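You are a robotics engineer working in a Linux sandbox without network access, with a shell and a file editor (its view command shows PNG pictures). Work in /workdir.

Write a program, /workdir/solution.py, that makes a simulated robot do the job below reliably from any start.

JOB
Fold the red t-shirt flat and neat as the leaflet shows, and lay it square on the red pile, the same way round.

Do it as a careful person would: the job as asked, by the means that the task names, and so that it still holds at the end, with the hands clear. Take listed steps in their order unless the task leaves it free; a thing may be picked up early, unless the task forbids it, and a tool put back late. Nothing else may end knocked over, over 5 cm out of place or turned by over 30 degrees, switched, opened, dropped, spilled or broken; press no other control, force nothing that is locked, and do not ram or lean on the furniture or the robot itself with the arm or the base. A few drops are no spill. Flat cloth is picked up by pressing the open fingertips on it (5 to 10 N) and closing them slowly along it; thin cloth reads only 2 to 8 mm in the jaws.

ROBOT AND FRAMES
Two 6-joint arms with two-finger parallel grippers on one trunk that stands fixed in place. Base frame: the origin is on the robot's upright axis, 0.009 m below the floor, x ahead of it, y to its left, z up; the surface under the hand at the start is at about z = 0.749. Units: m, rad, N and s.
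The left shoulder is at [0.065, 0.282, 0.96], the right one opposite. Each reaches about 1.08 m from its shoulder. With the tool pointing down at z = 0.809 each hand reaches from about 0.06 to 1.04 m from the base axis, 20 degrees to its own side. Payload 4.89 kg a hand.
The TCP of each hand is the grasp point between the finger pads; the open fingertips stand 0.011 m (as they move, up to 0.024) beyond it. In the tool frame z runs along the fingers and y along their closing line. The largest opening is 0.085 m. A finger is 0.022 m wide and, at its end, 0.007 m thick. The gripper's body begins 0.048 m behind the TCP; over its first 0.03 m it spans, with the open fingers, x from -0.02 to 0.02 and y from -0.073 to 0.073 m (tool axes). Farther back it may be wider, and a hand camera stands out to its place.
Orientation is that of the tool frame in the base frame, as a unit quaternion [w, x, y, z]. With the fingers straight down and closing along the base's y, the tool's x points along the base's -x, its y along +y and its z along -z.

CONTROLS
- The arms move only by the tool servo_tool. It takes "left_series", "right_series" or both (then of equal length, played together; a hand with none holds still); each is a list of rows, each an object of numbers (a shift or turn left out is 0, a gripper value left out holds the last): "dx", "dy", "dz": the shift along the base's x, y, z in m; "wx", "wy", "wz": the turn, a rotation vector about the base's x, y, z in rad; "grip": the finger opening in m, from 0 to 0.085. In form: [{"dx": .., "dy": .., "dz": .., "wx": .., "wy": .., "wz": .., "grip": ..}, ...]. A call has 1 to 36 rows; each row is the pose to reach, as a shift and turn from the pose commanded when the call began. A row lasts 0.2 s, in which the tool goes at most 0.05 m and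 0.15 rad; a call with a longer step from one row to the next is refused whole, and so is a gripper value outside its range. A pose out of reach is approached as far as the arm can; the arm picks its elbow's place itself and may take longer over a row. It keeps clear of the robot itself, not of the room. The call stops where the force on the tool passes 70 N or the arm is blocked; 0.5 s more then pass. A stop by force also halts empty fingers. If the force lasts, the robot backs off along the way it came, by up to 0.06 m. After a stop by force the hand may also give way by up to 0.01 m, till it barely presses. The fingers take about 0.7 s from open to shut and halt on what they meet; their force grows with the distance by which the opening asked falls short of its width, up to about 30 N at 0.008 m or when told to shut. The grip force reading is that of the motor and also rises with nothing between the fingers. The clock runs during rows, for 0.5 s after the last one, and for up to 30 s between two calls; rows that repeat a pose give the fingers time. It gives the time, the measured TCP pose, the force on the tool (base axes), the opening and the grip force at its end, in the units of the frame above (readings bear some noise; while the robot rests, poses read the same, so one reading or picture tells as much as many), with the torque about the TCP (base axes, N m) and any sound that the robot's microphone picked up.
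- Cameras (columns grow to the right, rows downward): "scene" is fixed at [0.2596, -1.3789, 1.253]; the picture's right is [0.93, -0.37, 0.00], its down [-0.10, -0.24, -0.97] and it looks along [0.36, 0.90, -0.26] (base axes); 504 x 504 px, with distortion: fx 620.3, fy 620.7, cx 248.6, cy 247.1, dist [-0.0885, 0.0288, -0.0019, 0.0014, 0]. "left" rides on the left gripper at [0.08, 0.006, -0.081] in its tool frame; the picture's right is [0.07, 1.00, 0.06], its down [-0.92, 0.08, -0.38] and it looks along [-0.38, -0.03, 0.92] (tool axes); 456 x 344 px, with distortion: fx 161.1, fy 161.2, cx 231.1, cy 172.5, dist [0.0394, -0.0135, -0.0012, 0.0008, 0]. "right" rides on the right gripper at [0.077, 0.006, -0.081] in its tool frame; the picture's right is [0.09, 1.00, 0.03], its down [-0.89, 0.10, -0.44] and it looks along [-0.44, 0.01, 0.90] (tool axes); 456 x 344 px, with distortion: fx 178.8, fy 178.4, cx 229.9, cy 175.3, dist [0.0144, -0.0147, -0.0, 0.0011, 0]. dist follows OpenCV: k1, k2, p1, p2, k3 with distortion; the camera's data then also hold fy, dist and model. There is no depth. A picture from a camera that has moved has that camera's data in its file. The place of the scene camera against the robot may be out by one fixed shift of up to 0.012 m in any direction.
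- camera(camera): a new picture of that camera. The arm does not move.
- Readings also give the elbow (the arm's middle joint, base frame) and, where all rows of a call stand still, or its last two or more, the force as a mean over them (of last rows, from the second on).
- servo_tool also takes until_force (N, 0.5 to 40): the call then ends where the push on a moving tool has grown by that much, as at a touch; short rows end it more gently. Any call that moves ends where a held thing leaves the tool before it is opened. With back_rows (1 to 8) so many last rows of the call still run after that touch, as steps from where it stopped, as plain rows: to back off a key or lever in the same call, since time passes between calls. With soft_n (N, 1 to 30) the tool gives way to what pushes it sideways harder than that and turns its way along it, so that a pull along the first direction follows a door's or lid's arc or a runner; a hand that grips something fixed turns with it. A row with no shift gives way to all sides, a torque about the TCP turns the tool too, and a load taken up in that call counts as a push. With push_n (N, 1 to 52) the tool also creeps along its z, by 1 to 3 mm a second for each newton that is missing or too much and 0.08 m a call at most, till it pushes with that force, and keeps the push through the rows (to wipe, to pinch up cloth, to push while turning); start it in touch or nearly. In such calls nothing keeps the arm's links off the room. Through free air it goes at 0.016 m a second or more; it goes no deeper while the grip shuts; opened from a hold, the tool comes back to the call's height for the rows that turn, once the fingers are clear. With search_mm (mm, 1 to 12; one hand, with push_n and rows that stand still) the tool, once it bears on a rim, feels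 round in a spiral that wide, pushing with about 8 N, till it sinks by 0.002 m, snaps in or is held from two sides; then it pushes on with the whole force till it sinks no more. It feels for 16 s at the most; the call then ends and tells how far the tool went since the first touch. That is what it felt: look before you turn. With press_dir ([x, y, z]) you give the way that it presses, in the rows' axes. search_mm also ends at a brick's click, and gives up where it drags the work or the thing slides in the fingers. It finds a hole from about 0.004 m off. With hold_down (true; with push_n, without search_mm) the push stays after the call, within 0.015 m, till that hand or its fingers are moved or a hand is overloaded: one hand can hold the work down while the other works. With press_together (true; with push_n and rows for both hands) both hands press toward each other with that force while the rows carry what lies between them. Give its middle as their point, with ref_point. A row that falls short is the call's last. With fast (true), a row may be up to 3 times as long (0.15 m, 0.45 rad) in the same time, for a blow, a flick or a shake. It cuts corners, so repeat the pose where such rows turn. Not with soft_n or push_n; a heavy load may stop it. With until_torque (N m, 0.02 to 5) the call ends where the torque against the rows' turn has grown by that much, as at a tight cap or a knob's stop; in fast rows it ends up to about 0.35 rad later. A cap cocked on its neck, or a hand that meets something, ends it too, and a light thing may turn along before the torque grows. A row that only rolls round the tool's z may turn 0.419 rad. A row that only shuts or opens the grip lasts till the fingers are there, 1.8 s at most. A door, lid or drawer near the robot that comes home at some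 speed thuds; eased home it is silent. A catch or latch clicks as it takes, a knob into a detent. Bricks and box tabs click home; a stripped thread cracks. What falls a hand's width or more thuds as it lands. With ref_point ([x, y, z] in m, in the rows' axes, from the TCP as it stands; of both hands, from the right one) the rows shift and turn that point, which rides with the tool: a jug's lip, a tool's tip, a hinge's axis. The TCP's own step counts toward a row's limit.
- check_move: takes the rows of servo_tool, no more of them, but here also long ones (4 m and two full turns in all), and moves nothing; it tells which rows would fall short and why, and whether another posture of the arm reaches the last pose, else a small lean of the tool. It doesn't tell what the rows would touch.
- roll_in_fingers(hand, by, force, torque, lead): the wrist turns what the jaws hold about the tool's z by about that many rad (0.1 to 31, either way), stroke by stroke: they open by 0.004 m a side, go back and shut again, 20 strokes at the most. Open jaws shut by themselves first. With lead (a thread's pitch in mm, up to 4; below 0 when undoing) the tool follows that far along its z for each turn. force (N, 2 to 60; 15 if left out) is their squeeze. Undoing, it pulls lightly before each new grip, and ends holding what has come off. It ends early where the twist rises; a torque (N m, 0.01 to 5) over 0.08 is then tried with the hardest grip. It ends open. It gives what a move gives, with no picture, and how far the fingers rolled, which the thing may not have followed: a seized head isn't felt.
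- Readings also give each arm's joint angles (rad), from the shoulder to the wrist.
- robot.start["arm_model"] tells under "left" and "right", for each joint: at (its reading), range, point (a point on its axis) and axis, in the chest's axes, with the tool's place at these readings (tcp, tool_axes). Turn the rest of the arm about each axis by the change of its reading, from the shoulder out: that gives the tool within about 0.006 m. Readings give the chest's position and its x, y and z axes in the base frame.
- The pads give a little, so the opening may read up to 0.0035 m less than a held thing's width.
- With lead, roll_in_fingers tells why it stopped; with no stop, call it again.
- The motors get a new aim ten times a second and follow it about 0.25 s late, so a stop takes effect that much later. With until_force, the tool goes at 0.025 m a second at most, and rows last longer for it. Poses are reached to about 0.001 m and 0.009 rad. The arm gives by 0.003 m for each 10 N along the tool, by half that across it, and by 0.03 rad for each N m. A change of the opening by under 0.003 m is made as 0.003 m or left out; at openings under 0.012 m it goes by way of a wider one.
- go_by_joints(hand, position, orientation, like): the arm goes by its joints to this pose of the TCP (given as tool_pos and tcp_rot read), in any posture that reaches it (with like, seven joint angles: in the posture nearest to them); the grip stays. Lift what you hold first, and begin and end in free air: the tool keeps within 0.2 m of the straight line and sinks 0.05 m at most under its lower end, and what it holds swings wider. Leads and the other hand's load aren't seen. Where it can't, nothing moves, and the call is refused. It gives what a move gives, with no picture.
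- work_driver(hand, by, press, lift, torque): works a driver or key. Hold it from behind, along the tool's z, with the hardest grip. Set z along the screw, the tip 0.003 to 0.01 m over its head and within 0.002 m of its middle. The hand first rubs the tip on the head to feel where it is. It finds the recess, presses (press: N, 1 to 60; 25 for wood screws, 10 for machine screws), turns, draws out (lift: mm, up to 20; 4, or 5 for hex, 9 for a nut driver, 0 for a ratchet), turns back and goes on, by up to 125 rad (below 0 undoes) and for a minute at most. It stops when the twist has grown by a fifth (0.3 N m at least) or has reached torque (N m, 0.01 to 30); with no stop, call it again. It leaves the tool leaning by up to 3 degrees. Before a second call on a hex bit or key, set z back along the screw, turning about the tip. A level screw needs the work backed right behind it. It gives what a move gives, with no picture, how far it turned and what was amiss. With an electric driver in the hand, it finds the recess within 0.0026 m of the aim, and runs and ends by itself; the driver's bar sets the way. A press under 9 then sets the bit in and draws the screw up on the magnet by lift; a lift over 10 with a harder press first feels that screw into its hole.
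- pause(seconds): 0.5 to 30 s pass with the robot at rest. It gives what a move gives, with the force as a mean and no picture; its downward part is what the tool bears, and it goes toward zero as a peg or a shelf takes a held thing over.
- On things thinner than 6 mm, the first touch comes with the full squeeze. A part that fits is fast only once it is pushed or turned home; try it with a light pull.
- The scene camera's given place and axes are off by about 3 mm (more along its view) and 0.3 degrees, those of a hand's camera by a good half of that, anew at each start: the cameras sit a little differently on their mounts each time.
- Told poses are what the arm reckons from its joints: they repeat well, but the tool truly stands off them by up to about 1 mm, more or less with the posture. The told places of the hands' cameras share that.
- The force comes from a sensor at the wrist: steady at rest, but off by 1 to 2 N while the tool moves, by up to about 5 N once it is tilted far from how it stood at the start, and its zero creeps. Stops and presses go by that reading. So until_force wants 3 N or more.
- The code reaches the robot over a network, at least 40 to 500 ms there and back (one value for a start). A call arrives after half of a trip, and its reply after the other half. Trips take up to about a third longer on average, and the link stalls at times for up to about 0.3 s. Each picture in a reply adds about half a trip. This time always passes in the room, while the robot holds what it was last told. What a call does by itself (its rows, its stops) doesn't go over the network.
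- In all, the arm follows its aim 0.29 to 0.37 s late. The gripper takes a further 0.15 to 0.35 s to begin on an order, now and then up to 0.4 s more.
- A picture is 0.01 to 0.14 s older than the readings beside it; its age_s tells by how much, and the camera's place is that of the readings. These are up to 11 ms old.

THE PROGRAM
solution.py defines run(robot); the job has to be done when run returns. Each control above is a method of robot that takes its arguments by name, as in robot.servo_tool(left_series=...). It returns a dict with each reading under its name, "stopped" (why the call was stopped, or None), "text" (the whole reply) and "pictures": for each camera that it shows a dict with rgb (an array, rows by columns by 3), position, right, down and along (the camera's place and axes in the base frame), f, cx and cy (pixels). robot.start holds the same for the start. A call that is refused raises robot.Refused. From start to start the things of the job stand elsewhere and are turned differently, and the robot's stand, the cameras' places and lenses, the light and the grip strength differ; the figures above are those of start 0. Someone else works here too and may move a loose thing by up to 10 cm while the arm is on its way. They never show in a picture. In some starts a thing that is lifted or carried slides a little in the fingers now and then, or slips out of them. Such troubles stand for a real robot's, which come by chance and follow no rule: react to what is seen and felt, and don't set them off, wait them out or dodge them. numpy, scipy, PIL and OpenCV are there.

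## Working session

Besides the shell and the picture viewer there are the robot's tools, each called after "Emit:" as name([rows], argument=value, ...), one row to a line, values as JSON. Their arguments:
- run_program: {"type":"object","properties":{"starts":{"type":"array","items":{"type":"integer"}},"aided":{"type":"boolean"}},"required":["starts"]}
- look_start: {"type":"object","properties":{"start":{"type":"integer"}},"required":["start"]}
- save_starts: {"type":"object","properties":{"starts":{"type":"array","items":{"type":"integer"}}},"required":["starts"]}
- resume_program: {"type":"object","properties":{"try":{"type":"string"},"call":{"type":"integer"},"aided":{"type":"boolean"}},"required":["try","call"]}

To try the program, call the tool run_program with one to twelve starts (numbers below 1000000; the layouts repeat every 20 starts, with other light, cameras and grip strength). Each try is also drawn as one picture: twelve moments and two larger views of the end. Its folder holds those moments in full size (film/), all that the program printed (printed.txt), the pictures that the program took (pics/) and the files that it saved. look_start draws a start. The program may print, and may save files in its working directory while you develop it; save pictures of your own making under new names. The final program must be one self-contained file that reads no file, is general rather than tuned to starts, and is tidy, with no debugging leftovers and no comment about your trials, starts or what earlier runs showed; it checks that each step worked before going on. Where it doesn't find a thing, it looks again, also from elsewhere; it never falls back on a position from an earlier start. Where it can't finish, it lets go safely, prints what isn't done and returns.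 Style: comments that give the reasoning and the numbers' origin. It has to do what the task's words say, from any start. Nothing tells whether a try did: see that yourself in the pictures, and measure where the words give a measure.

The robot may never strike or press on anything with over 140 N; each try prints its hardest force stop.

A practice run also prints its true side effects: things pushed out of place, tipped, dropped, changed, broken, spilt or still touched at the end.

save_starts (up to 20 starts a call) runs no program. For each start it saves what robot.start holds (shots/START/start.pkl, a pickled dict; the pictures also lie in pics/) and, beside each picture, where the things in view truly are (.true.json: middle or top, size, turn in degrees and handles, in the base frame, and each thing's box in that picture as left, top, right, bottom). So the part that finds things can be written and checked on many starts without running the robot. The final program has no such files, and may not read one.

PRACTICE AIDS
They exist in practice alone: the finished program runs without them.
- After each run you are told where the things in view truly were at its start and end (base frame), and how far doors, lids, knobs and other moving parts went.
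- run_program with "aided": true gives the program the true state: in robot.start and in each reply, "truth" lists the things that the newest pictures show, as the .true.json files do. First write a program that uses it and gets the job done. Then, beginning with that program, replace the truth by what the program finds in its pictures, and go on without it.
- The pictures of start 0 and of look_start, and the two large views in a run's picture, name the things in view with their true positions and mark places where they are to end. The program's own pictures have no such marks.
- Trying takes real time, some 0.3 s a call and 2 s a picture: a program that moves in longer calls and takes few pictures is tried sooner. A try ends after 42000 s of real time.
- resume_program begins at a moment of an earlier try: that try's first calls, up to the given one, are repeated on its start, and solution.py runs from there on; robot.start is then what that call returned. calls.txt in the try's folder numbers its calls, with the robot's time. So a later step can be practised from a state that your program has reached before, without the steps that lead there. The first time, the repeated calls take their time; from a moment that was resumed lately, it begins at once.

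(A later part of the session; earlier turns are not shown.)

```bash
cd /workdir && cat src/f_moves.py src/g_job.py
```

```text
# ---------------------------------------------------------------- the tracks of each step
#
# Each step is laid out in the shirt's frame, so that it can be tried on paper for any place
# on the table. A track begins where the finger on the cloth stands during the pinch.

BITE = 0.025                   # from the cloth's edge to that finger
LAYER = 0.0028                 # fingertips on the flat shirt's two layers stand 5.6 mm high
SLOPE_SHARE = 0.55
HANG = LENGTH + 0.035          # held this high by any edge, the shirt clears the table
LET_GO_LEAN = np.radians(35)   # fingers that point back along the cloth leave its edge flat


def pinch_pose(spot, z, inward, layers=2, opening=PINCH_OPENING):
    """Open fingers with one tip on a spot of the cloth. They lean so that the other tip,
    beyond the cloth's edge, is just clear of the table."""
    slope = (SLOPE_SHARE * layers * LAYER) / opening
    return pose_at(spot - inward * opening / 2, z + 0.005, inward, slope * inward)


def lay_tracks(frame, z, span=2 * (HALF_WIDTH - BITE), closing=((1, 0), (1, 0))):
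    """Lay the hanging shirt down a 45 degree slope, so that it trails behind the hands."""
    end = BITE - TOP
    stages = ((end + HANG, HANG, 0), (end + HANG / 2, HANG / 2, 0), (end + 0.05, 0.045, 0.7), (end, 0.016, 0.7))
    return [[pose_at(frame.world((along, side * span / 2)), z + height, across @ frame.axes,
                     share * LET_GO_LEAN * frame.axes[0]) for along, height, share in stages]
            for side, across in zip((1, -1), closing)]


def fold_tracks(spots, landings, z, layers, stages):
    """Carry cloth over a crease. The arc is a quarter flatter than a circle, or it would lift the crease."""
    return [[pinch_pose(spot, z, unit(landing - spot), layers)]
            + [pose_at(spot + (landing - spot) * (1 - np.cos(np.pi * share)) / 2,
                       z + 0.005 + share * (2 * layers * LAYER + 0.003)
                       + 0.375 * np.linalg.norm(landing - spot) * np.sin(np.pi * share),
                       landing - spot, share * LET_GO_LEAN * unit(spot - landing))
               for share in np.linspace(0, 1, stages)[1:]] for spot, landing in zip(spots, landings)]


def within_edges(sight, spot, *outward):
    """The spot, moved till it is one bite from the true edges in these directions."""
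    for direction in outward if sight else ():
        spot = sight.edge(spot, direction) - BITE * direction
    return spot


def side_tracks(frame, z, side, sight=None, stages=3):
    """One hand takes the hem's corner, the other the cuff near its upper corner."""
    up, out = frame.axes * [[1], [side]]
    hem, cuff = frame.world(HALF_OUTLINE[[0, 3]] * [1, side])
    if sight:
        cuff = sight.rim[np.argmax(sight.rim @ (out + 0.25 * up))]
    spots = np.array([within_edges(sight, hem + BITE * (up - out), out, -up),
                      within_edges(sight, cuff - 0.012 * up, out) - (0 if sight else BITE) * out])
    landings = frame.world(frame.local(spots) * [1, -1] + [0, 2 * side * CREASE])
    return fold_tracks(spots, landings, z, 2, stages)


def hem_tracks(frame, z, sight=None, stages=3):
    """Both hands take the hem by the creases; it ends 1 cm short of the collar's top, as on the pile."""
    spots = np.array([within_edges(sight, frame.world((BITE - TOP, side * (CREASE - BITE))),
                                   side * frame.axes[1], -frame.axes[0]) for side in (1, -1)])
    landings = frame.world(np.c_[np.full(2, TOP - 0.01 - BITE), frame.local(spots)[:, 1]])
    return fold_tracks(spots, landings, z, 4, stages)


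def lift_tracks(frame, z, sight=None, offsets=(0,)):
    """Peel the folded shirt off the table by its last crease."""
    up = frame.axes[0]
    spots = [within_edges(sight, frame.world((BITE, offset)), -up) + 0.01 * up for offset in offsets]
    return [[pinch_pose(spot, z, up, 4, PINCH_OPENING + 0.01)]
            + [pose_at(spot + along * up, z + height, up) for along, height in ((0.04, 0.13), (0.14, 0.25))]
            for spot in spots]


def pile_tracks(pile, z, offsets=(0,)):
    """Draw the hanging shirt over the pile's far edge toward its near one, which turns it over."""
    hold = BITE + 0.01 - FOLDED_SIZE[0] / 2
    far = FOLDED_SIZE[0] / 2
    stages = ((far + 0.04, 0.27, 0), (far + 0.04, 0.225, 0), (hold + 0.035, 0.06, 1.2), (hold, 0.022, 1.4))
    return [[pose_at(pile.world((along, -offset)), z + height, -pile.axes[0], share * LET_GO_LEAN * pile.axes[0])
             for along, height, share in stages] for offset in offsets]


def slide_tracks(frame, goal, z, spots):
    """Fingertips that press on these spots of the shirt shift and turn it into another frame."""
    turn = wrap(goal.angle - frame.angle)
    frames = [Frame(frame.centre + share * (goal.centre - frame.centre), frame.angle + share * turn)
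              for share in np.linspace(0, 1, 5)]
    return [[pose_at(at.world(spot), z + 0.005, at.axes[1]) for at in frames] for spot in spots]


# ---------------------------------------------------------------- handling cloth

HELD_WIDTH = 0.001             # empty jaws read 0; the task gives 2 mm at least for cloth
HOVER = 0.13                   # clears the heap and shows the camera the cloth below
BRISK = 0.08                   # m a row, for lifting


class Fingers:
    """Pressing, pinching and letting go."""

    def __init__(self, hands, scout):
        self.hands, self.scout, self.room = hands, scout, hands.room

    def holding(self):
        return [hand for hand in HANDS if HELD_WIDTH < self.hands.width(hand) < 0.028]

    def touching_height(self, pose, opening, thickness):
        """A pose's height when the higher finger meets the cloth or the lower one the table."""
        tool_x, tool_y, tool_z = np.abs(rotation_of(pose)[2])
        return (self.room.z + max(thickness - tool_y * opening / 2, tool_y * (opening / 2 + 0.007))
                + 0.011 * tool_x - tip_rise(opening) * tool_z)

    def press(self, sight, plan, opening, thickness, force):
        """Set the open fingertips on the cloth, after a last look that it has not been moved."""
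        hands = self.hands
        poses = {hand: track[0].copy() for hand, track in plan.items()}
        _, above = self.scout.planner.plan([[raised(pose, HOVER)] for pose in poses.values()],
                                           pressed=(), orders=[tuple(plan)], held=True)
        hands.go({hand: track[0] for hand, track in above.items()}, opening, plan)
        if not all(self.scout.still_there(sight, hand, plan[hand][0][:2]) for hand in poses):
            raise Setback('the shirt is no longer where it was seen')
        unloaded = {hand: hands.force(hand)[2] for hand in poses}
        for pose in poses.values():
            pose[2] = self.touching_height(pose, opening, thickness) - 0.001
        hands.follow({hand: [raised(pose, 0.025), pose] for hand, pose in poses.items()}, [ROW_SHIFT, 0.013])
        for _ in range(5):
            if all(hands.force(hand)[2] - unloaded[hand] > 2.5 for hand in poses):
                return
            hands.play({hand: np.array([hands.pose[hand]] * 3) for hand in poses}, push_n=force, press_dir=[0, 0, -1])
        raise Setback('the fingertips met nothing')

    def pinch(self, sight, plan, layers, opening=PINCH_OPENING):
        """Take the cloth's edge at the start of each hand's track.

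        One finger presses on the cloth and stays there while the other, just clear of the
        table, sweeps the edge up against it. So the rest of the shirt does not move.
        """
        hands = self.hands
        sweeps = {}
        for hand, track in plan.items():
            closing = rotation_of(track[0])[:, 1]
            inward = np.sign(np.diff(sight.depth(track[0][:2] + np.outer((-0.02, 0.02), closing[:2]))))
            sweeps[hand] = np.r_[inward * closing * opening / 2, 0, 0, 0]
        self.press(sight, plan, opening, layers * LAYER, PRESS_N)
        # The fingers lag the arm by about a row.
        shut, moved = np.array([[0, 0, 1, 2, 3, 4, 5, 5], [0, 0, 0, 1, 2, 3, 4, 5]]) / 5
        hands.play({hand: hands.pose[hand] + np.outer(moved, sweeps[hand]) for hand in plan},
                   opening * (1 - shut), push_n=PRESS_N, press_dir=[0, 0, -1])
        self.check_hold(plan)

    def check_hold(self, plan):
        if set(self.holding()) != set(plan):
            raise Setback('a hand has no cloth in it')

    def let_go(self, holders):
        """Open and draw the fingers back along themselves, then up."""
        hands = self.hands
        tracks = {}
        for hand in holders:
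            pose = hands.pose[hand]
            back = pose - np.r_[0.045 * rotation_of(pose)[:, 2], 0, 0, 0]
            tracks[hand] = hands.arms[hand].drawn_in([pose, back, raised(back, 0.08)])
        hands.follow(tracks, [ROW_SHIFT, 0.023, ROW_SHIFT], 0.03)


# ---------------------------------------------------------------- the job

FLAT_MISFIT = 0.045
WIDEST_HOLD = 0.56             # from a cuff to the far corner of the hem, less the bites
SLIDE_COST = 6.0               # what it is worth not to have to shift the shirt for a step


class Job:
    def __init__(self, robot):
        self.room = Room()
        self.hands = Hands(robot, self.room)
        self.planner = Planner(self.hands.arms, self.room)
        self.scout = Scout(self.hands, self.planner)
        self.fingers = Fingers(self.hands, self.scout)
        self.frame = None

    def plan(self, tracks, **options):
        cost, plan = self.planner.plan(tracks, **options)
        if cost > IMPOSSIBLE:
            raise Setback('the arms cannot reach for the next step')
        return plan

    def places(self, outline, angles):
        """Frames in which a shirt of this outline lies on the free part of the table."""
        middle = outline.mean(0)
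        spots = self.room.spots(0.1)
        spots = spots[np.linalg.norm(spots, axis=1) < 1.05]
        frames = []
        for angle in angles:
            turn = Frame((0, 0), angle)
            free = self.room.free(spots[:, None] + turn.world(outline[::12] - middle)).min(1)
            frames += [Frame(spot - turn.world(middle), angle) for spot in spots[free > 0.02]]
        return frames

    def rough_costs(self, frames, tracks_in, **options):
        tracks = np.array([tracks_in(frame, self.room.z) for frame in frames])
        return np.concatenate([self.planner.rough_cost(part, **options)
                               for part in np.array_split(tracks, len(tracks) // 60 + 1)])

    # Spreading

    def tips(self, sight):
        """Pairs of places to take a crumpled shirt by, best first: sharp corners far apart.

        A corner beside the print is part of the chest, not of a cuff or the hem.
        """
        found = []
        for k, angle, inward in sight.corners(widest=np.radians(140)):
            on_chest = len(sight.printed) and np.linalg.norm(sight.printed - sight.rim[k], axis=1).min() < 0.065
            found.append((sight.rim[k] + 1.2 * BITE * inward, inward, 0.05 * angle + 0.1 * on_chest))
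        return sorted(itertools.combinations(found, 2),
                      key=lambda pair: pair[0][2] + pair[1][2] - np.linalg.norm(pair[0][0] - pair[1][0]))

    def spread_tracks(self, spots, inward, frame, span, closing):
        """From two spots on the cloth up into the air, then laid out in this frame."""
        z = self.room.z
        laying = lay_tracks(frame, z, span, closing)
        before = Frame(np.mean(spots, 0), angle_of(spots[0] - spots[1]))
        turn = wrap(frame.angle + np.pi / 2 - before.angle)
        halfway = Frame((before.centre + (laying[0][0] + laying[1][0])[:2] / 2) / 2, before.angle + turn / 2)
        half_span = (np.linalg.norm(spots[0] - spots[1]) + span) / 4
        return [[pinch_pose(spot, z, into), pose_at(spot, z + 0.04, into),
                 pose_at(halfway.world((side * half_span, 0)), z + HANG / 2 + 0.03,
                         before.axes @ into @ halfway.axes), *lay]
                for spot, into, side, lay in zip(spots, inward, (1, -1), laying)]

    def best_plan(self, options, tracks_of, tries=25, **settings):
        """Of options given as (rough cost, further cost, option), the cheapest that can be planned."""
        best = (IMPOSSIBLE, None, None)
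        for count, (rough, further, option) in enumerate(sorted(options, key=lambda o: o[0] + o[1])):
            if rough + further >= best[0] or count > tries * (1 if best[1] else 20):
                break
            cost, plan = self.planner.plan(tracks_of(option), **settings)
            if cost + further < best[0]:
                best = (cost + further, plan, option)
        return best[1:]

    def shake_out(self, sight):
        """Take two tips, pull the cloth taut between them and lay it down again."""
        hands, z = self.hands, self.room.z
        frames = self.places(OUTLINE * [-1, 1], np.radians(np.arange(0, 360, 30)) + self.room.table.angle)
        rough = self.rough_costs(frames, lambda frame, z: lay_tracks(frame, z, WIDEST_HOLD), pressed=())
        # What trails some 0.3 m behind the hands is to be taken next.
        trailing = self.rough_costs(frames, lambda frame, z: [
            [pinch_pose(frame.world((0.08, side * 0.17)), z, -frame.axes[0])] for side in (1, -1)])
        # It should also hang over the table, in case it slips, and have room to turn out wide.
        further = np.minimum(trailing, 20) + [
            20 * np.maximum(0.08 - self.room.free(frame.world([(-0.1, 0.3), (-0.1, -0.3), (TOP + 0.06, 0)])), 0).sum()
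            + 2 * abs(frame.axes[1] @ unit(frame.centre)) for frame in frames]
        along_line = ((0, -1), (0, 1))
        for pair in self.tips(sight)[:6]:
            spots, inward, _ = map(np.array, zip(*pair))
            if self.planner.plan([[pinch_pose(tip[0], z, tip[1])] for tip in pair])[0] > IMPOSSIBLE:
                continue
            span = max(np.linalg.norm(spots[0] - spots[1]) - 0.02, 0.33)
            options = [(cost, more + 0.5 * abs(wrap(frame.angle + order * np.pi / 2 - angle_of(spots[0] - spots[1]))),
                        (frame, order)) for cost, more, frame in zip(rough, further, frames) for order in (1, -1)]
            plan, option = self.best_plan(options, lambda option: [
                narrow[:4] + wide for narrow, wide in zip(
                    self.spread_tracks(spots[::option[1]], inward[::option[1]], option[0], span, along_line),
                    lay_tracks(option[0], z, WIDEST_HOLD, along_line))])
            if plan:
                break
        else:
            return self.draw_near(sight)
        self.frame = option[0]
        self.fingers.pinch(sight, plan, 3)
        self.scout.shirt_at = self.frame.centre
        hands.follow({hand: track[1:4] for hand, track in plan.items()}, [0.02, BRISK, BRISK])
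        self.fingers.check_hold(plan)
        hands.follow({hand: track[4:5] for hand, track in plan.items()}, 0.005, until_force=4)
        # The cloth takes about 130 N a metre, so 24 mm less leaves 1 N of pull.
        span = np.linalg.norm((hands.pose['left'] - hands.pose['right'])[:2]) - 0.024
        nearer = np.r_[self.frame.axes[1] * (WIDEST_HOLD - span) / 2, 0, 0, 0, 0]
        hands.follow({hand: hands.arms[hand].drawn_in(track[4:] - side * nearer)
                      for side, (hand, track) in zip((1, -1), plan.items())})
        self.fingers.let_go(plan)

    def draw_near(self, sight):
        """Drag a shirt that only one hand can take to the nearest roomy part of the table."""
        room = self.room
        spots = room.spots(0.16)
        goal = spots[np.argmin(np.max([np.linalg.norm(spots - arm.base[:2], axis=1)
                                       for arm in self.hands.arms.values()], 0))]
        options = [(0, angle - inward @ unit(sight.centre - goal), (sight.rim[k] + 1.2 * BITE * inward, inward))
                   for k, angle, inward in sight.corners(widest=np.radians(170))]
        plan, _ = self.best_plan(options, lambda tip: [[pinch_pose(tip[0], room.z, tip[1])] + [
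            pose_at(tip[0] + share * (goal - sight.centre), room.z + height, tip[1])
            for share, height in ((0.1, 0.03), (1, 0.02))]], turns=(0, 0.5, -0.5))
        if not plan:
            raise GiveUp('the shirt is out of reach')
        self.fingers.pinch(sight, plan, 3)
        self.hands.follow({hand: track[1:] for hand, track in plan.items()}, 0.03)
        self.fingers.let_go(plan)
        self.scout.shirt_at = goal

    def folding_costs(self, frames, so_far):
        """For each place of the flat shirt, what the steps that follow would cost there."""
        steps = [lambda frame, z: side_tracks(frame, z, 1), lambda frame, z: side_tracks(frame, z, -1), hem_tracks]
        costs = np.array([self.rough_costs(frames, step) for step in steps]
                         + [self.rough_costs(frames, lift_tracks, hands=['right']) / 3])

        def total(costs):
            return np.minimum(costs, SLIDE_COST).sum(0) + np.minimum(costs[:2].min(0), 3 * SLIDE_COST)

        # The rough costs ignore the other arm, so the promising places are planned in full.
        least = np.inf
        for k in np.argsort(total(costs) + so_far):
            if total(costs[:, k]) + so_far[k] < least + 1.5:
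                costs[:3, k] = [self.planner.plan(step(frames[k], self.room.z))[0] for step in steps]
                least = min(least, total(costs[:, k]) + so_far[k])
        return total(costs)

    def lay_by_hem(self, sight, hem):
        """Take the hem's corners, let the shirt hang and lay it face down."""
        z = self.room.z
        lying = Frame(hem.mean(0), angle_of(hem[1] - hem[0]) + np.pi / 2)
        up, left = lying.axes
        spots = np.array([within_edges(sight, corner + BITE * (up - side * left), side * left, -up)
                          for corner, side in zip(hem, (1, -1))])
        way = -1 if sight.shows_front(lying) else 1
        frames = self.places(OUTLINE, lying.angle + (way < 0) * np.pi + np.radians(np.arange(-105, 106, 15)))
        rough = self.rough_costs(frames, lay_tracks, pressed=())
        frames, rough = [f for f, cost in zip(frames, rough) if cost < IMPOSSIBLE], rough[rough < IMPOSSIBLE]
        if not frames:
            return self.shake_out(sight)
        further = np.array([20 * max(0.05 - self.room.free(frame.world(OUTLINE[::12])).min(), 0)
                            + 1 - way * up @ frame.axes[0] for frame in frames])
        further += self.folding_costs(frames, rough + further)
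        plan, frame = self.best_plan(zip(rough, further, frames), lambda frame: self.spread_tracks(
            spots[::way], [up, up], frame, 2 * (HALF_WIDTH - BITE) + 0.005, [(way, 0)] * 2))
        if not plan:
            return self.shake_out(sight)
        self.fingers.pinch(sight, plan, 2)
        self.frame, self.scout.shirt_at = frame, frame.centre
        self.hands.follow({hand: track[1:4] for hand, track in plan.items()}, [0.02, BRISK, BRISK])
        self.fingers.check_hold(plan)
        self.hands.follow({hand: track[4:] for hand, track in plan.items()})
        self.fingers.let_go(plan)

    # Folding

    def bring_within_reach(self, sight, outline, step, spots, **options):
        """Slide the shirt to the nearest place where a step can be done."""
        frame, z = self.frame, self.room.z
        goals = self.places(outline, frame.angle + np.radians(np.arange(-90, 91, 15)))
        costs = self.rough_costs(goals, step, **options)
        effort = [8 * np.linalg.norm(goal.world(outline) - frame.world(outline), axis=1).max() for goal in goals]
        candidates = []
        for k in np.argsort(costs + effort)[:80]:
            candidates.append((0, max(costs[k], self.planner.plan(step(goals[k], z))[0]) + effort[k], goals[k]))
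        plan, goal = self.best_plan(candidates, lambda goal: slide_tracks(frame, goal, z, spots),
                                    pressed=range(5), turns=(0, 0.7, -0.7))
        if not plan:
            raise Setback('the shirt cannot be slid within reach')
        self.slide(sight, plan, goal)

    def slide(self, sight, plan, goal):
        hands = self.hands
        self.fingers.press(sight, plan, WIDE_OPEN, 2 * LAYER * SHIRT_AREA / sight.area, 5)
        level = {hand: track[1:] + np.r_[0, 0, hands.pose[hand][2] - track[0][2], 0, 0, 0] for hand, track in plan.items()}
        hands.follow(level, 0.02, push_n=5, press_dir=[0, 0, -1])
        hands.follow({hand: [raised(hands.pose[hand], 0.08)] for hand in plan})
        self.frame, self.scout.shirt_at = goal, goal.centre

    def fold(self, sight, plan, layers):
        self.fingers.pinch(sight, plan, layers)
        self.hands.follow({hand: track[1:] for hand, track in plan.items()}, 0.035)
        self.fingers.check_hold(plan)
        self.fingers.let_go(plan)

    def fold_side(self, sight, done):
        sides = [side for side in (1, -1) if side not in done]
        cost, plan = min((self.planner.plan(side_tracks(self.frame, self.room.z, side, sight, 7)) for side in sides),
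                         key=lambda found: found[0])
        if cost < IMPOSSIBLE:
            self.fold(sight, plan, 2)
        else:
            self.bring_within_reach(sight, folded_outline(done), lambda frame, z: side_tracks(frame, z, sides[0]),
                                    [(0.14, 0), (-0.14, 0)])

    def fold_hem(self, sight):
        cost, plan = self.planner.plan(hem_tracks(self.frame, self.room.z, sight, 7))
        if cost < IMPOSSIBLE:
            self.fold(sight, plan, 4)
        else:
            self.bring_within_reach(sight, folded_outline((1, -1)), hem_tracks, [(0.14, 0), (-0.12, 0)])

    def put_on_pile(self, sight):
        room, hands = self.room, self.hands
        self.scout.measure_pile()
        cost, plan = self.pile_plan(sight, (0,))
        if cost > IMPOSSIBLE:
            self.bring_within_reach(sight, folded_outline((1, -1), True), lift_tracks, [(TOP / 2, 0)], hands=['right'])
            return False
        self.fingers.pinch(sight, plan, 4, PINCH_OPENING + 0.01)
        hands.follow({hand: track[1:4] for hand, track in plan.items()})
        self.fingers.check_hold(plan)
        hands.follow({hand: track[4:6] for hand, track in plan.items()})
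        hands.follow({hand: track[6:] for hand, track in plan.items()}, 0.025)
        self.fingers.let_go(plan)
        return True

    def pile_plan(self, sight, offsets):
        room = self.room
        tracks = [[*lift, raised(lift[-1], room.pile_height + 0.01), *lay] for lift, lay in zip(
            lift_tracks(self.frame, room.z, sight, offsets), pile_tracks(room.pile, room.z + room.pile_height, offsets))]
        return self.planner.plan(tracks)

    def recognise(self, sight):
        """Which sides are folded in and whether the hem is up, or None if the shirt is not in order."""
        best = (FLAT_MISFIT, None, self.frame)
        for state in (((), False), ((1,), False), ((-1,), False), ((1, -1), False), ((1, -1), True)):
            outline = resample(folded_outline(*state))
            if self.laid and abs(sight.area / cv2.contourArea(outline.astype(np.float32)) - 1) < 0.25:
                frame, misfit = sight.fit(outline, self.frame)
                log('fit', state, round(misfit, 3), frame.centre, round(np.degrees(frame.angle), 1))
                if misfit < best[0]:
                    best = (misfit, state, frame)
        self.frame = best[2]
        return best[1]

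    def step(self):
        """Look at the shirt and do what it needs next. True once it is on the pile."""
        sight = self.scout.sight_shirt()
        state = self.recognise(sight)
        if not state or sight.shows_front(Frame(self.frame.world((-TOP, 0)), self.frame.angle)):
            hem = sight.hem()
            self.laid = hem is not None
            self.lay_by_hem(sight, hem) if self.laid else self.shake_out(sight)
        elif len(state[0]) < 2:
            self.fold_side(sight, state[0])
        elif not state[1]:
            self.fold_hem(sight)
        else:
            return self.put_on_pile(sight)
        return False

    def put_down(self):
        """Lower whatever is still held onto the free part of the table and let go of it."""
        hands, room = self.hands, self.room
        holders = self.fingers.holding()
        if holders:
            middle = np.mean([hands.pose[hand] for hand in holders], 0)
            if middle[2] > room.z + 0.08:
                spots = room.spots(0.2)
                shift = spots[np.linalg.norm(spots - middle[:2], axis=1).argmin()] - middle[:2]
                hands.follow({hand: hands.arms[hand].drawn_in(
                    [hands.pose[hand] + np.r_[shift, drop, 0, 0, 0] for drop in (0, room.z + 0.08 - middle[2])]
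                    if hand in holders else [raised(hands.pose[hand], 0.05), hands.arms[hand].home]) for hand in HANDS})
        self.fingers.let_go([hand for hand in HANDS if hand in holders or hands.pose[hand][2] < room.z + 0.1] or HANDS)

    def do(self):
        self.laid = False
        self.scout.survey()
        for _ in range(30):
            try:
                if self.step():
                    return
            except Setback as setback:
                print('Trying again:', setback)
                self.put_down()
        raise GiveUp('the shirt did not come out folded')
```

```bash
cd /workdir && cat src/d_shirt.py src/e_scout.py src/dev.py src/x2.py
```

```text
# ---------------------------------------------------------------- the shirt in the pictures
#
# The shirt's frame has its origin in the middle of the body and its first axis toward the
# collar. The outline was measured on the shirt lying flat.

LENGTH, HALF_WIDTH = 0.468, 0.174
TOP = LENGTH / 2
HALF_OUTLINE = np.array([(-TOP, HALF_WIDTH),                 # corner of the hem
                         (TOP - 0.160, HALF_WIDTH),          # armpit
                         (TOP - 0.190, 0.225),               # lower corner of the cuff
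                         (TOP - 0.100, 0.268),               # upper corner of the cuff
                         (TOP - 0.025, 0.150),               # shoulder
                         (TOP, 0.062),                       # side of the collar
                         (TOP - 0.015, 0.025)])              # back of the neck
OUTLINE = resample(np.vstack([HALF_OUTLINE, HALF_OUTLINE[::-1] * [1, -1]]))
SHIRT_AREA = cv2.contourArea(OUTLINE.astype(np.float32))
FOLDED_SIZE = (0.238, 0.208)   # between the leaflet's 25 by 20 cm and the pile's 24.4 by 21.5
CREASE = FOLDED_SIZE[1] / 2


def folded_outline(sides, halved=False):
    """The outline with these sides (1: left, -1: right) folded in, and the hem up if halved."""
    low = [0 if halved else -1, -CREASE if -1 in sides else -1]
    return np.clip(OUTLINE, low, [1, CREASE if 1 in sides else 1])


class Sight:
    """The shirt as seen from above."""

    def __init__(self, grid, mask, printed):
        self.grid, self.mask = grid, mask
        self.rim = grid.outline(mask)
        self.centre = grid.xy[mask].mean(0)
        self.area = mask.sum() * grid.cell ** 2
        self.printed = grid.xy[mask & printed]
        self.depths = grid.cell * np.where(mask, ndimage.distance_transform_edt(mask) - 0.5,
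                                           0.5 - ndimage.distance_transform_edt(~mask))

    def depth(self, points):
        """How far points lie inside the rim."""
        pixels = (np.atleast_2d(points) - self.grid.origin) / self.grid.cell
        return ndimage.map_coordinates(self.depths, pixels.T[::-1], order=1, mode='nearest')

    def edge(self, point, outward):
        """Where the line through a point leaves the cloth, as near that point as it does."""
        steps = np.arange(-0.08, 0.08, 0.001)
        inside = self.depth(point + steps[:, None] * outward) > 0
        leaves = steps[:-1][inside[:-1] & ~inside[1:]]
        if not len(leaves):
            raise Setback('an edge of the shirt is not where it should be')
        return point + leaves[np.abs(leaves).argmin()] * outward

    def corners(self, arm=0.026, widest=np.radians(130)):
        """Where the rim juts out: its index there, the angle, and the direction into the cloth."""
        steps = round(arm / RIM_STEP)
        ahead, behind = (np.roll(self.rim, k, 0) - self.rim for k in (-steps, steps))
        angles = (angle_of(behind.T) - angle_of(ahead.T)) % (2 * np.pi)
        sharpest = angles == ndimage.minimum_filter1d(angles, 2 * steps + 1, mode='wrap')
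        return [(k, angles[k], heading(angle_of(ahead[k]) + angles[k] / 2))
                for k in np.flatnonzero(sharpest & (angles < widest))]

    def hem(self):
        """The two corners of the hem, or None: a straight edge as long as the shirt is wide,
        from which both sides leave at right angles."""
        best = (1, None)
        for (first, *_), (second, *_) in itertools.permutations(self.corners(0.04), 2):
            rim = np.roll(self.rim, -first, 0)
            last = (second - first) % len(rim)
            along, inward = Frame(rim[0], angle_of(rim[last] - rim[0])).local(rim).T
            if last + 90 < len(rim):
                width = along[last]
                sides = np.r_[along[-45:], along[last:last + 45] - width]
                flaw = max(abs(width - 2 * HALF_WIDTH + 0.015) / 0.05, np.abs(inward[:last]).max() / 0.04,
                           np.abs(sides).max() / 0.04, 0.06 / max(min(inward[-45], inward[last + 45]), 1e-3))
                if flaw < best[0]:
                    best = (flaw, rim[[0, last]])
        return best[1]

    def shows_front(self, hem):
        """Whether the print lies as on a shirt face up, seen from the hem: its point first.

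        A collar end that has flopped over shows the print too, but nearer and wide end first.
        """
        if len(self.printed) < 25:
            return False
        up, across = hem.local(self.printed).T
        return up.min() > TOP and np.ptp(across[up < up.min() + 0.02]) < 0.04

    def fit(self, outline, guess):
        """The shirt's frame if it has this outline, and the worst misfit either way."""
        def misfit(place):
            return self.depth(Frame(place[:2], place[2]).world(outline[::3]))

        place = np.r_[guess.centre, guess.angle]
        place[:2] += self.rim.mean(0) - guess.world(outline.mean(0))
        for scale in (0.02, 0.004):
            place = optimize.least_squares(misfit, place, loss='cauchy', f_scale=scale, x_scale=(1, 1, 5)).x
        frame = Frame(place[:2], place[2])
        seen = frame.local(self.rim)
        return frame, max(cKDTree(outline).query(seen)[0].max(), cKDTree(seen).query(outline)[0].max())


def find_pile(picture, z, near):
    """The pile's footprint, its first axis toward the collar, and the cells of its print; or None.

    The pizza slice points away from the collar, so its cells are skewed that way.
    """
    grid = Grid(near, 0.34, 0.002)
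    colours, shown = grid.draw(picture, z)
    if shown.mean() < 0.2:
        return None
    colours = balanced(colours, shown)
    printed = ndimage.binary_opening(yellow(colours) & shown)
    red = ndimage.binary_opening((redness(colours) > 0.2) & shown, iterations=2)
    for blob in blobs(ndimage.binary_opening(ndimage.binary_fill_holes(red), iterations=6), 0.035 / grid.cell ** 2):
        slices = blobs(ndimage.binary_fill_holes(printed & blob), 0.002 / grid.cell ** 2)
        centre, size, degrees = cv2.minAreaRect(grid.xy[blob].astype(np.float32))
        if slices and max(size) < 0.31 and shown[ndimage.binary_dilation(blob, iterations=3)].all():
            cells = grid.xy[max(slices, key=np.sum)]
            quarter = min(range(4), key=lambda k: np.mean(
                ((cells - cells.mean(0)) @ heading(np.radians(degrees + 90 * k))) ** 3))
            return Frame(centre, wrap(np.radians(degrees + 90 * quarter)), np.roll(size, quarter)), cells
    return None


# ---------------------------------------------------------------- finding the things

PINCH_OPENING = 0.044
CLOTH_HEIGHT = 0.004           # the level of a flat shirt's rim: two layers


class Scout:
    """Looks and feels, and keeps the room's description up to date."""

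    def __init__(self, hands, planner):
        self.hands, self.planner, self.room = hands, planner, hands.room
        self.shirt_at = self.pile_print = None

    def survey(self):
        """Find the heap, the pile, the table and the leaflet, keeping above the leaflet's height."""
        hands, room = self.hands, self.room
        pictures, shirts = [], []
        for ahead, aside in ((0.65, 0.25), (0.95, 0.3), (0.6, 0.6), (1.0, 0.0)):
            hands.go({hand: hands.viewpoint(hand, np.array([ahead, aside * SIDE[hand] - 0.1]), 0.65,
                                            np.array([0.65, 0.3 * SIDE[hand] - 0.05]))[1] for hand in HANDS}, WIDE_OPEN)
            pictures += [hands.picture(hand) for hand in HANDS]
            shirts = find_shirts(pictures, room.z) if len(pictures) > 2 else []
            if len(shirts) == 2:
                break
        else:
            raise GiveUp('the shirt and the pile were not both found')
        pictures.append(hands.robot.camera(camera='scene')['pictures']['scene'])
        for felt in (False, True):
            room.table = find_table(pictures, room.z, shirts[0])
            room.leaflet = find_leaflet(pictures, room.z, room.table)
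            shirts = find_shirts(pictures[:-1], room.z, room.table)
            if len(shirts) < 2 or not room.leaflet:
                raise GiveUp('the things on the table were not all found')
            self.shirt_at, room.pile = shirts[0], Frame(shirts[1], room.table.angle, (0.28, 0.28))
            if not felt:
                spots = room.spots(0.08)
                apart = np.linalg.norm(spots - self.shirt_at, axis=1)
                room.z = self.feel(spots[apart > 0.3], apart[apart > 0.3], room.z)
        room.pile_height = self.feel(room.pile.world([(0, 0), (-0.04, 0)]), [0, 0.1], room.z + room.pile_height) - room.z
        self.measure_pile()

    def feel(self, spots, dislike, rough_z):
        """The height of the surface, by a touch at the handiest of some spots."""
        tracks = np.array([[[pose_at(spot, rough_z + 0.03, (0, 1))]] for spot in spots])
        cost, plan = self.planner.plan(tracks[np.argmin(self.planner.rough_cost(tracks) + dislike)])
        if cost > IMPOSSIBLE:
            raise GiveUp('the table or the pile is out of reach')
        (hand, (pose,)), = plan.items()
        self.hands.go({hand: pose}, PINCH_OPENING)
        touched = self.hands.follow({hand: [raised(pose, -0.065)]}, 0.002, until_force=4)
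        # A leaning finger touches with the corner of its 22 mm wide tip.
        lean = np.linalg.norm(pose[4:])
        z = self.hands.pose[hand][2] + tip_rise(PINCH_OPENING) - 0.011 * np.sin(lean)
        self.hands.follow({hand: [raised(pose, 0.06)]})
        if not touched:
            raise GiveUp('no surface was felt where one was seen')
        return z

    def sight_pile(self):
        room = self.room
        for height, back in ((0.48, 0), (0.6, 0.05), (0.7, 0.15)):
            picture = self.hands.look(room.pile.centre, height, room.pile.centre - back * room.table.axes[0])
            found = find_pile(picture, room.z + room.pile_height - 0.005, room.pile.centre)
            if found:
                return found
        raise Setback('the pile was not recognised')

    def measure_pile(self):
        self.room.pile, self.pile_print = self.sight_pile()

    def shirt_in(self, pictures):
        """The shirt in these pictures or None, and places at its rim that they do not show."""
        room = self.room
        grid = Grid(self.shirt_at, 0.6, 0.002)
        within = (room.table.outside(grid.xy) < 0.03) & (room.leaflet.outside(grid.xy) > 0)
        common, count, printed = cloth_from_above(grid, pictures, room.z + CLOTH_HEIGHT, within)
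        common = ndimage.binary_opening(common & (room.pile.outside(grid.xy) > 0.012), iterations=2)
        found = blobs(ndimage.binary_fill_holes(common), 0.012 / grid.cell ** 2)
        if not found:
            return None, []
        mask = max(found, key=np.sum)
        return Sight(grid, mask, printed > 0.2), grid.xy[ndimage.binary_dilation(mask, iterations=4) & (count == 0)]

    def sight_shirt(self):
        """The whole shirt, from above and from either side, so that only its footprint counts."""
        hands, table = self.hands, self.room.table
        for target in (self.shirt_at, *table.world([(-0.1, 0.3), (-0.1, 0), (0.15, 0.2)])):
            self.shirt_at = target
            pictures = [hands.look(target, 0.62)]
            sight, unseen = self.shirt_in(pictures)
            if sight:
                break
        else:
            raise GiveUp('the shirt is not on the table')
        self.shirt_at = sight.centre
        radius = np.linalg.norm(sight.rim - sight.centre, axis=1).max()
        for hand in HANDS:
            over = sight.centre + [0, SIDE[hand] * min(radius + 0.03, 0.2)]
            pictures.append(hands.look(sight.centre, min(0.2 + 1.2 * radius, 0.55), over, [hand]))
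        for _ in range(4):
            sight, unseen = self.shirt_in(pictures)
            if not sight:
                break
            if not len(unseen):
                self.shirt_at = sight.centre
                return sight
            pictures.append(hands.look(unseen[len(unseen) // 2], 0.55))
        raise Setback('the shirt could not be seen whole')

    def still_there(self, sight, hand, spot):
        """Whether the hand's camera shows the cloth around a spot as it was sighted."""
        grid = Grid(spot, 0.3, 0.002)
        colours, shown = grid.draw(self.hands.picture(hand), self.room.z + CLOTH_HEIGHT)
        depth = sight.grid.read(sight.depths, grid.xy)
        bare = shown & (depth < 0) & (self.room.free(grid.xy) > 0)
        if bare.sum() < 1000:
            return True        # the other hand is in the way, and its own camera will tell
        seen = cloth(balanced(colours, bare))
        near = shown & (np.linalg.norm(grid.xy - spot, axis=-1) < 0.06)
        inside, beside = seen[near & (depth > 0.005)], seen[near & (np.abs(depth + 0.011) < 0.005)]
        log('still', inside.mean().round(2), beside.sum() / max(beside.size, 1))
        # High folds hide some of the table beside the rim, so that test is the milder one.
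        return inside.sum() >= 0.9 * inside.size and beside.sum() <= 0.75 * beside.size

# ---------------- development only
import os, time, pickle, builtins
_LOG = open('log.txt', 'w')
def log(*a):
    with np.printoptions(precision=3, suppress=True, linewidth=200):
        builtins.print(*a, file=_LOG, flush=True)
try: START = int(os.getcwd().split('start')[-1].split('_')[0])
except ValueError: START = 0
class Spy:
    def __init__(s, robot):
        s.r = robot; s.start = robot.start; s.Refused = robot.Refused; s.n = 0; s.t0 = time.time(); s.truth = None; s.all = []; s.t = 0
    def camera(s, camera):
        r = s.r.camera(camera=camera); s.n += 1
        s.all = r.get('truth', [])
        for t in s.all:
            if t['name'] == 'red t-shirt' and t != s.truth:
                new = s.truth is None or t['own_corners'] != s.truth['own_corners']
                s.truth = t
                if new: log(f'#{s.n}   truth', t['own_corners'], t['neck'], t['top_z'], t['lies_open'])
        return r
    def servo_tool(s, **k):
        import sys
        f = sys._getframe(1); names = []
        while f and len(names) < 2:
            if f.f_code.co_name not in ('play', 'follow'): names.append(f.f_code.co_name)
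            f = f.f_back
        r = s.r.servo_tool(**k); s.n += 1
        if names[0] != 'go' or r['stopped']:
            log(f"#{s.n} [{time.time()-s.t0:.0f} t={r['time']} +{r['time']-s.t:.1f}] {names[0]}", *[f"{h[0]}:{np.round(r[h+'_tool_pos'],3).tolist()} F{r[h+'_ft_force']} w{r[h+'_width']} g{r[h+'_finger_force']}".replace(', ', ' ') for h in HANDS if h+'_series' in k], (r['stopped'] or '')[11:75])
        s.t = r['time']
        return r
    def __getattr__(s, name):
        s.n += 1
        return getattr(s.r, name)
_pic = Hands.picture
def _picture(self, hand):
    p = _pic(self, hand)
    os.makedirs('pk', exist_ok=True); pickle.dump(p, open(f'pk/{self.robot.n:03d}_{hand}.pkl', 'wb'))
    return p
Hands.picture = _picture

VARIANT = {}
def _trace(cls, name):
    f = getattr(cls, name)
    def g(self, *a, **k):
        log(f'>> {name} cpu={time.process_time():.0f}')
        return f(self, *a, **k)
    setattr(cls, name, g)
for _n in ('shake_out','draw_near','lay_by_hem','bring_within_reach','fold_side','fold_hem','put_on_pile','put_down'): _trace(Job,_n)
_sight = Scout.sight_shirt
def _s(self):
    r = self.hands.robot
    s = _sight(self)
    pickle.dump((self.room.z, s.rim, s.printed, r.truth), open(f'pk/{r.n:03d}.sight', 'wb')); log('sight', r.n, s.centre, round(s.area, 4))
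    self.count = getattr(self, 'count', 0) + 1
    if time.time() - r.t0 > LIMIT or self.count > 14: raise GiveUp('time')
    return s
Scout.sight_shirt = _s
_let = Fingers.let_go
def _l(self, holders):
    for h in self.holding(): self.hands.robot.camera(camera=h)
    _let(self, holders)
Fingers.let_go = _l
def print(*a): log('PRINT', *a); builtins.print(str(a[-1])[-60:])
LIMIT = 4200
def run(robot):
    job = Job(Spy(robot))
    try:
        job.do()
        job.hands.look(job.room.pile.centre, 0.4)
        job.hands.look(job.room.pile.centre, 0.25, job.room.pile.centre + [0, .35], ['left'])
        job.hands.robot.camera(camera='scene')
    except GiveUp as why: print('Not done', why)
```

```bash
cd /workdir && cat src/b_vision.py; cat build.sh ed.py env.py mockall.sh
```

```text
# ---------------------------------------------------------------- pictures

def project(picture, points):
    """Pixel column and row of base-frame points, and whether the picture holds them."""
    axes = np.array([picture['right'], picture['down'], picture['along']], float)
    seen = (points - np.asarray(picture['position'])) @ axes.T
    depth = np.maximum(seen[..., 2], 1e-3)
    x, y = seen[..., 0] / depth, seen[..., 1] / depth
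    k1, k2, p1, p2, k3 = picture.get('dist', (0,) * 5)
    r2 = x * x + y * y
    gain = 1 + r2 * (k1 + r2 * (k2 + r2 * k3))
    col = picture['cx'] + picture['f'] * (x * gain + 2 * p1 * x * y + p2 * (r2 + 2 * x * x))
    row = picture['cy'] + picture.get('fy', picture['f']) * (
        y * gain + p1 * (r2 + 2 * y * y) + 2 * p2 * x * y)
    rows, cols = picture['rgb'].shape[:2]
    # Far off the axis the lens polynomial turns back into the picture.
    steady = 1 + r2 * (3 * k1 + 5 * k2 * r2) > 0.3
    return col, row, steady & (r2 < 5) & (col > 1) & (col < cols - 2) & (row > 1) & (row < rows - 2)


class Grid:
    """A square of cells on the table, on which pictures are redrawn as seen from above."""

    def __init__(self, centre, half, cell):
        self.origin = np.asarray(centre, float) - half
        self.cell = cell
        steps = np.arange(int(2 * half / cell))
        self.xy = self.place(np.stack(np.meshgrid(steps, steps), -1))

    def place(self, pixels):
        return self.origin + np.asarray(pixels) * self.cell

    def read(self, image, points):
        pixels = np.rint((points - self.origin) / self.cell).astype(int).clip(0, len(image) - 1)
        return image[pixels[..., 1], pixels[..., 0]]

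    def draw(self, picture, z):
        """The picture's colours on the plane at height z, and which cells it truly shows."""
        points = np.dstack([self.xy, np.full(self.xy.shape[:2], z)])
        col, row, shown = project(picture, points)
        col, row = (np.where(shown, m, 0).astype(np.float32) for m in (col, row))
        if 'hidden' in picture:
            shown &= cv2.remap(picture['hidden'], col, row, cv2.INTER_NEAREST) == 0
        return cv2.remap(picture['rgb'].astype(np.float32), col, row, cv2.INTER_LINEAR), shown

    def outline(self, mask):
        """The rim of a blob, anticlockwise, in steps of 2 mm."""
        rims, _ = cv2.findContours(mask.astype(np.uint8), cv2.RETR_EXTERNAL, cv2.CHAIN_APPROX_NONE)
        rim = max(rims, key=cv2.contourArea)
        if cv2.contourArea(rim, oriented=True) < 0:
            rim = rim[::-1]
        return resample(ndimage.gaussian_filter1d(self.place(rim[:, 0]), 1.2, axis=0, mode='wrap'))


RIM_STEP = 0.002


def resample(polygon):
    closed = np.vstack([polygon, polygon[:1]])
    run = np.r_[0, np.cumsum(np.linalg.norm(np.diff(closed, axis=0), axis=1))]
    at = np.arange(0, run[-1] - RIM_STEP / 2, RIM_STEP)
    return np.stack([np.interp(at, run, closed[:, k]) for k in (0, 1)], 1)


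def balanced(colours, where):
    """Colours divided by the table's own grey, which takes out each camera's cast."""
    sample = colours[where] + 1
    ratio = sample[:, 0] / sample[:, 1]
    return (colours + 1) / np.median(sample[ratio <= 1.15 * np.percentile(ratio, 15)], axis=0)


def redness(colours):
    """About 0 on anything grey, in light or shade, and 0.35 to 0.6 on the shirts."""
    return (colours[..., 0] - colours[..., 1]) / (colours[..., 0] + colours[..., 1])


def yellow(colours):
    """Where the pizza print is: bright in green, unlike the cloth, yet weak in blue."""
    red, green, blue = np.moveaxis(colours, -1, 0)
    return (green > 1.35 * blue) & (green > 0.62 * red) & (red > green)


def cloth(colours):
    """Where a shirt is. A pixel that is half shirt and half table has a redness near 0.2."""
    return (redness(colours) > 0.2) | yellow(colours)


def cloth_from_above(grid, pictures, z, within):
    """Cells that are cloth in every picture that shows them, and how many do show them.

    What stands above the plane is drawn in a different place by each picture, so the
    common part is the footprint.
    """
    common = within.copy()
    count = np.zeros(within.shape, int)
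    printed = np.zeros(within.shape)
    for picture in pictures:
        colours, shown = grid.draw(picture, z)
        if (shown & within).sum() > 500:
            colours = balanced(colours, shown & within)
            common &= ndimage.binary_fill_holes(cloth(colours) & shown) | ~shown
            printed += yellow(colours) & shown
            count += shown
    return common & (count > 0), count, printed / np.maximum(count, 1)


def blobs(mask, least):
    labels, n = ndimage.label(mask)
    sizes = np.bincount(labels.ravel())
    return [labels == k for k in range(1, n + 1) if sizes[k] >= least]


def edge_tensor(grid, pictures, z):
    """Strength and direction of edges on the plane z, as a mean over the pictures.

    Edges that truly lie at this height coincide and add up. Each counts as 1 at most, so
    that a faint rim weighs as much as black print.
    """
    total, count = 0, 0
    for picture in pictures:
        colours, shown = grid.draw(picture, z)
        shown = ndimage.binary_erosion(shown, iterations=4)
        level = cv2.GaussianBlur(np.log(colours + 10), (0, 0), 1.0)
        gy, gx = np.gradient(level, axis=(0, 1))
        tensor = np.stack([(gx * gx).sum(-1), (gx * gy).sum(-1), (gy * gy).sum(-1)], -1)
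        tensor /= (tensor[..., 0] + tensor[..., 2] + 0.03 ** 2)[..., None]
        total = total + tensor * shown[..., None]
        count = count + shown
    return (total / np.maximum(count, 2)[..., None]).astype(np.float32)


def edges_across(tensor, angle):
    """How much more the edges run across this heading than along it."""
    return (tensor[..., 0] - tensor[..., 2]) * np.cos(2 * angle) + 2 * tensor[..., 1] * np.sin(2 * angle)


def lattice(*ranges):
    return np.stack(np.meshgrid(*ranges, indexing='ij'), -1)


def find_table(pictures, z, on_table):
    """The table's rectangle: of those around a point on it, the one with most edge under its rim.

    Its first axis is the short one and points away from the robot.
    """
    grid = Grid(on_table, 1.1, 0.005)
    tensor = edge_tensor(grid, pictures, z)
    steps = np.arange(-220, 221) * grid.cell
    deep, wide = np.rint(np.array(TABLE_SIZE) / 2 / grid.cell).astype(int)
    cells = lattice(steps, steps)
    around_point = (np.abs(cells) < np.array(TABLE_SIZE) / 2 - 0.05).all(-1)

    def best_at(angle):
        frame = Frame(on_table, angle)
        across = edges_across(grid.read(tensor, frame.world(cells)), angle)
        long_rim = ndimage.uniform_filter1d(across, 2 * wide, axis=1) * wide
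        short_rim = -ndimage.uniform_filter1d(across, 2 * deep, axis=0) * deep
        score = (np.roll(long_rim, deep, 0) + np.roll(long_rim, -deep, 0)
                 + np.roll(short_rim, wide, 1) + np.roll(short_rim, -wide, 1)) * around_point
        k = np.unravel_index(score.argmax(), score.shape)
        return score[k], angle, frame.world(cells[k])

    rough = max(best_at(a)[:2] for a in np.radians(np.arange(-90, 90, 1.5)))[1]
    _, angle, centre = max((best_at(rough + a) for a in np.radians(np.arange(-1, 1.1, 0.25))),
                           key=lambda found: found[0])
    return Frame(centre, angle if heading(angle) @ centre > 0 else wrap(angle + np.pi), TABLE_SIZE)


def bare_table(grid, pictures, z, table):
    """Cells that most pictures show as smooth and of the table's grey."""
    within = table.outside(grid.xy) < -0.01
    votes = np.zeros(within.shape)
    for picture in pictures:
        colours, shown = grid.draw(picture, z)
        if (shown & within).mean() > 0.3 * within.mean():
            level = np.log(cv2.GaussianBlur(balanced(colours, shown & within), (0, 0), 0.8))
            spread = cv2.morphologyEx(level, cv2.MORPH_GRADIENT, np.ones((7, 7))).max(-1)
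            plain = shown & (spread < 0.16) & (np.abs(level).max(-1) < 0.3)
            plain = ndimage.binary_dilation(ndimage.binary_opening(plain, iterations=4), np.ones((7, 7)))
            votes += shown * (plain - 0.45)
    return votes >= 0


def find_leaflet(pictures, z, table):
    """The leaflet's footprint, its first axis pointing from its face to its back, or None.

    It stands where neither bare table nor cloth is seen; the four edges of its leaning face
    then fix it.
    """
    grid = Grid(table.centre, 0.75, 0.005)
    within = table.outside(grid.xy) < 0
    shirts = ndimage.binary_opening(cloth_from_above(grid, pictures, z, within)[0], iterations=8)
    covered = within & ~bare_table(grid, pictures, z, table) & ~ndimage.binary_dilation(shirts, iterations=5)
    levels = np.linspace(0, 1, 7)
    tensors = [edge_tensor(grid, pictures, z + f * LEAFLET_HEIGHT) for f in levels]
    depth, width = LEAFLET_SIZE
    along = np.linspace(-0.48, 0.48, 15) * width
    area = lattice(np.linspace(-0.45, 0.3, 5) * depth, along[::2]).reshape(-1, 2)
    centres = grid.xy[ndimage.uniform_filter(covered.astype(float), 25) > 0.7]
    best = (0, None)
    for angle in np.radians(np.arange(0, 360, 2.5)):
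        turn = Frame((0, 0), angle)
        cover = grid.read(covered, centres[:, None] + turn.world(area)).mean(1)
        likely, score = centres[cover > 0.75], 30 * cover[cover > 0.75]
        if not len(likely):
            continue
        for f, tensor in zip(levels, tensors):
            back = f * LEAFLET_LEAN - depth / 2
            if f in (0, 1):
                offsets, strength = [(back, a) for a in along], edges_across(tensor, angle)
            else:
                offsets, strength = [(back, -width / 2), (back, width / 2)], tensor[..., 0] + tensor[..., 2]
            score += grid.read(strength, likely[:, None] + turn.world(offsets)).sum(1)
        if score.max() > best[0]:
            best = (score.max(), Frame(likely[score.argmax()], angle, LEAFLET_SIZE))
    return best[1]


def find_shirts(pictures, z, table=None):
    """Rough middles of the two largest masses of cloth, the pile last: it shows the whole print.

    Until the table is known, two pictures must agree, which rules out red things in the room.
    """
    grid = Grid((0.75, 0), 0.9, 0.004)
    if table:
        within, agreeing = table.outside(grid.xy) < 0.02, 1
    else:
        within, agreeing = (grid.xy[..., 0] > 0.2) & (np.linalg.norm(grid.xy, axis=-1) < 1.35), 2
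    common, count, printed = cloth_from_above(grid, pictures, z + 0.02, within)
    found = blobs(ndimage.binary_opening(common & (count >= agreeing), iterations=4), 0.014 / grid.cell ** 2)
    found = sorted(sorted(found, key=np.sum)[-2:], key=lambda blob: printed[blob].mean())
    return [grid.xy[blob].mean(0) for blob in found]

#!/bin/bash
cd /workdir/src; cat a_head.py b_vision.py c_arms.py d_shirt.py e_scout.py f_moves.py g_job.py "$@" > ../solution.py; python3 -m py_compile ../solution.py
def sub(f,a,b,n=1):
    f='/workdir/src/'+f+'.py'; s=open(f).read(); assert a in s,(f,a); assert n==0 or s.count(a)==n,(f,a,s.count(a)); open(f,'w').write(s.replace(a,b))
def between(f,a,b,new):
    f='/workdir/src/'+f+'.py'; s=open(f).read(); i=s.index(a); j=s.index(b,i+1) if b else len(s); open(f,'w').write(s[:i]+new+s[j:])
import pickle,sys,glob,tools,json
exec(''.join(open(f'/workdir/src/{n}.py').read() for n in ('a_head','b_vision','c_arms','d_shirt','e_scout','f_moves')))
np.set_printoptions(precision=3,suppress=True,linewidth=200)
S0=pickle.load(open('/workdir/shots/2/start.pkl','rb')); arms={h:Arm(h,S0) for h in HANDS}; ROOMS=pickle.load(open('/workdir/rooms.pkl','rb'))
L=lambda f:pickle.load(open(f,'rb'))
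log=print
export OMP_NUM_THREADS=1 OPENBLAS_NUM_THREADS=1; cd /workdir
echo "$@" | xargs -n1 -P2 sh -c 'timeout 500 python3 mock.py $0 > mk/$0.out 2>&1'
for i in "$@"; do tail -5 mk/$i.out | cut -c1-200; echo '   ' $(grep '>>' mk/m_start$i/log.txt | cut -d' ' -f2 | cut -c1-9) $(grep -m1 'fit ((), F' mk/m_start$i/log.txt|cut -c16-); grep -h 'Trying\|Not done' mk/m_start$i/log.txt | sort | uniq -c | head -3|cut -c1-150; done
```

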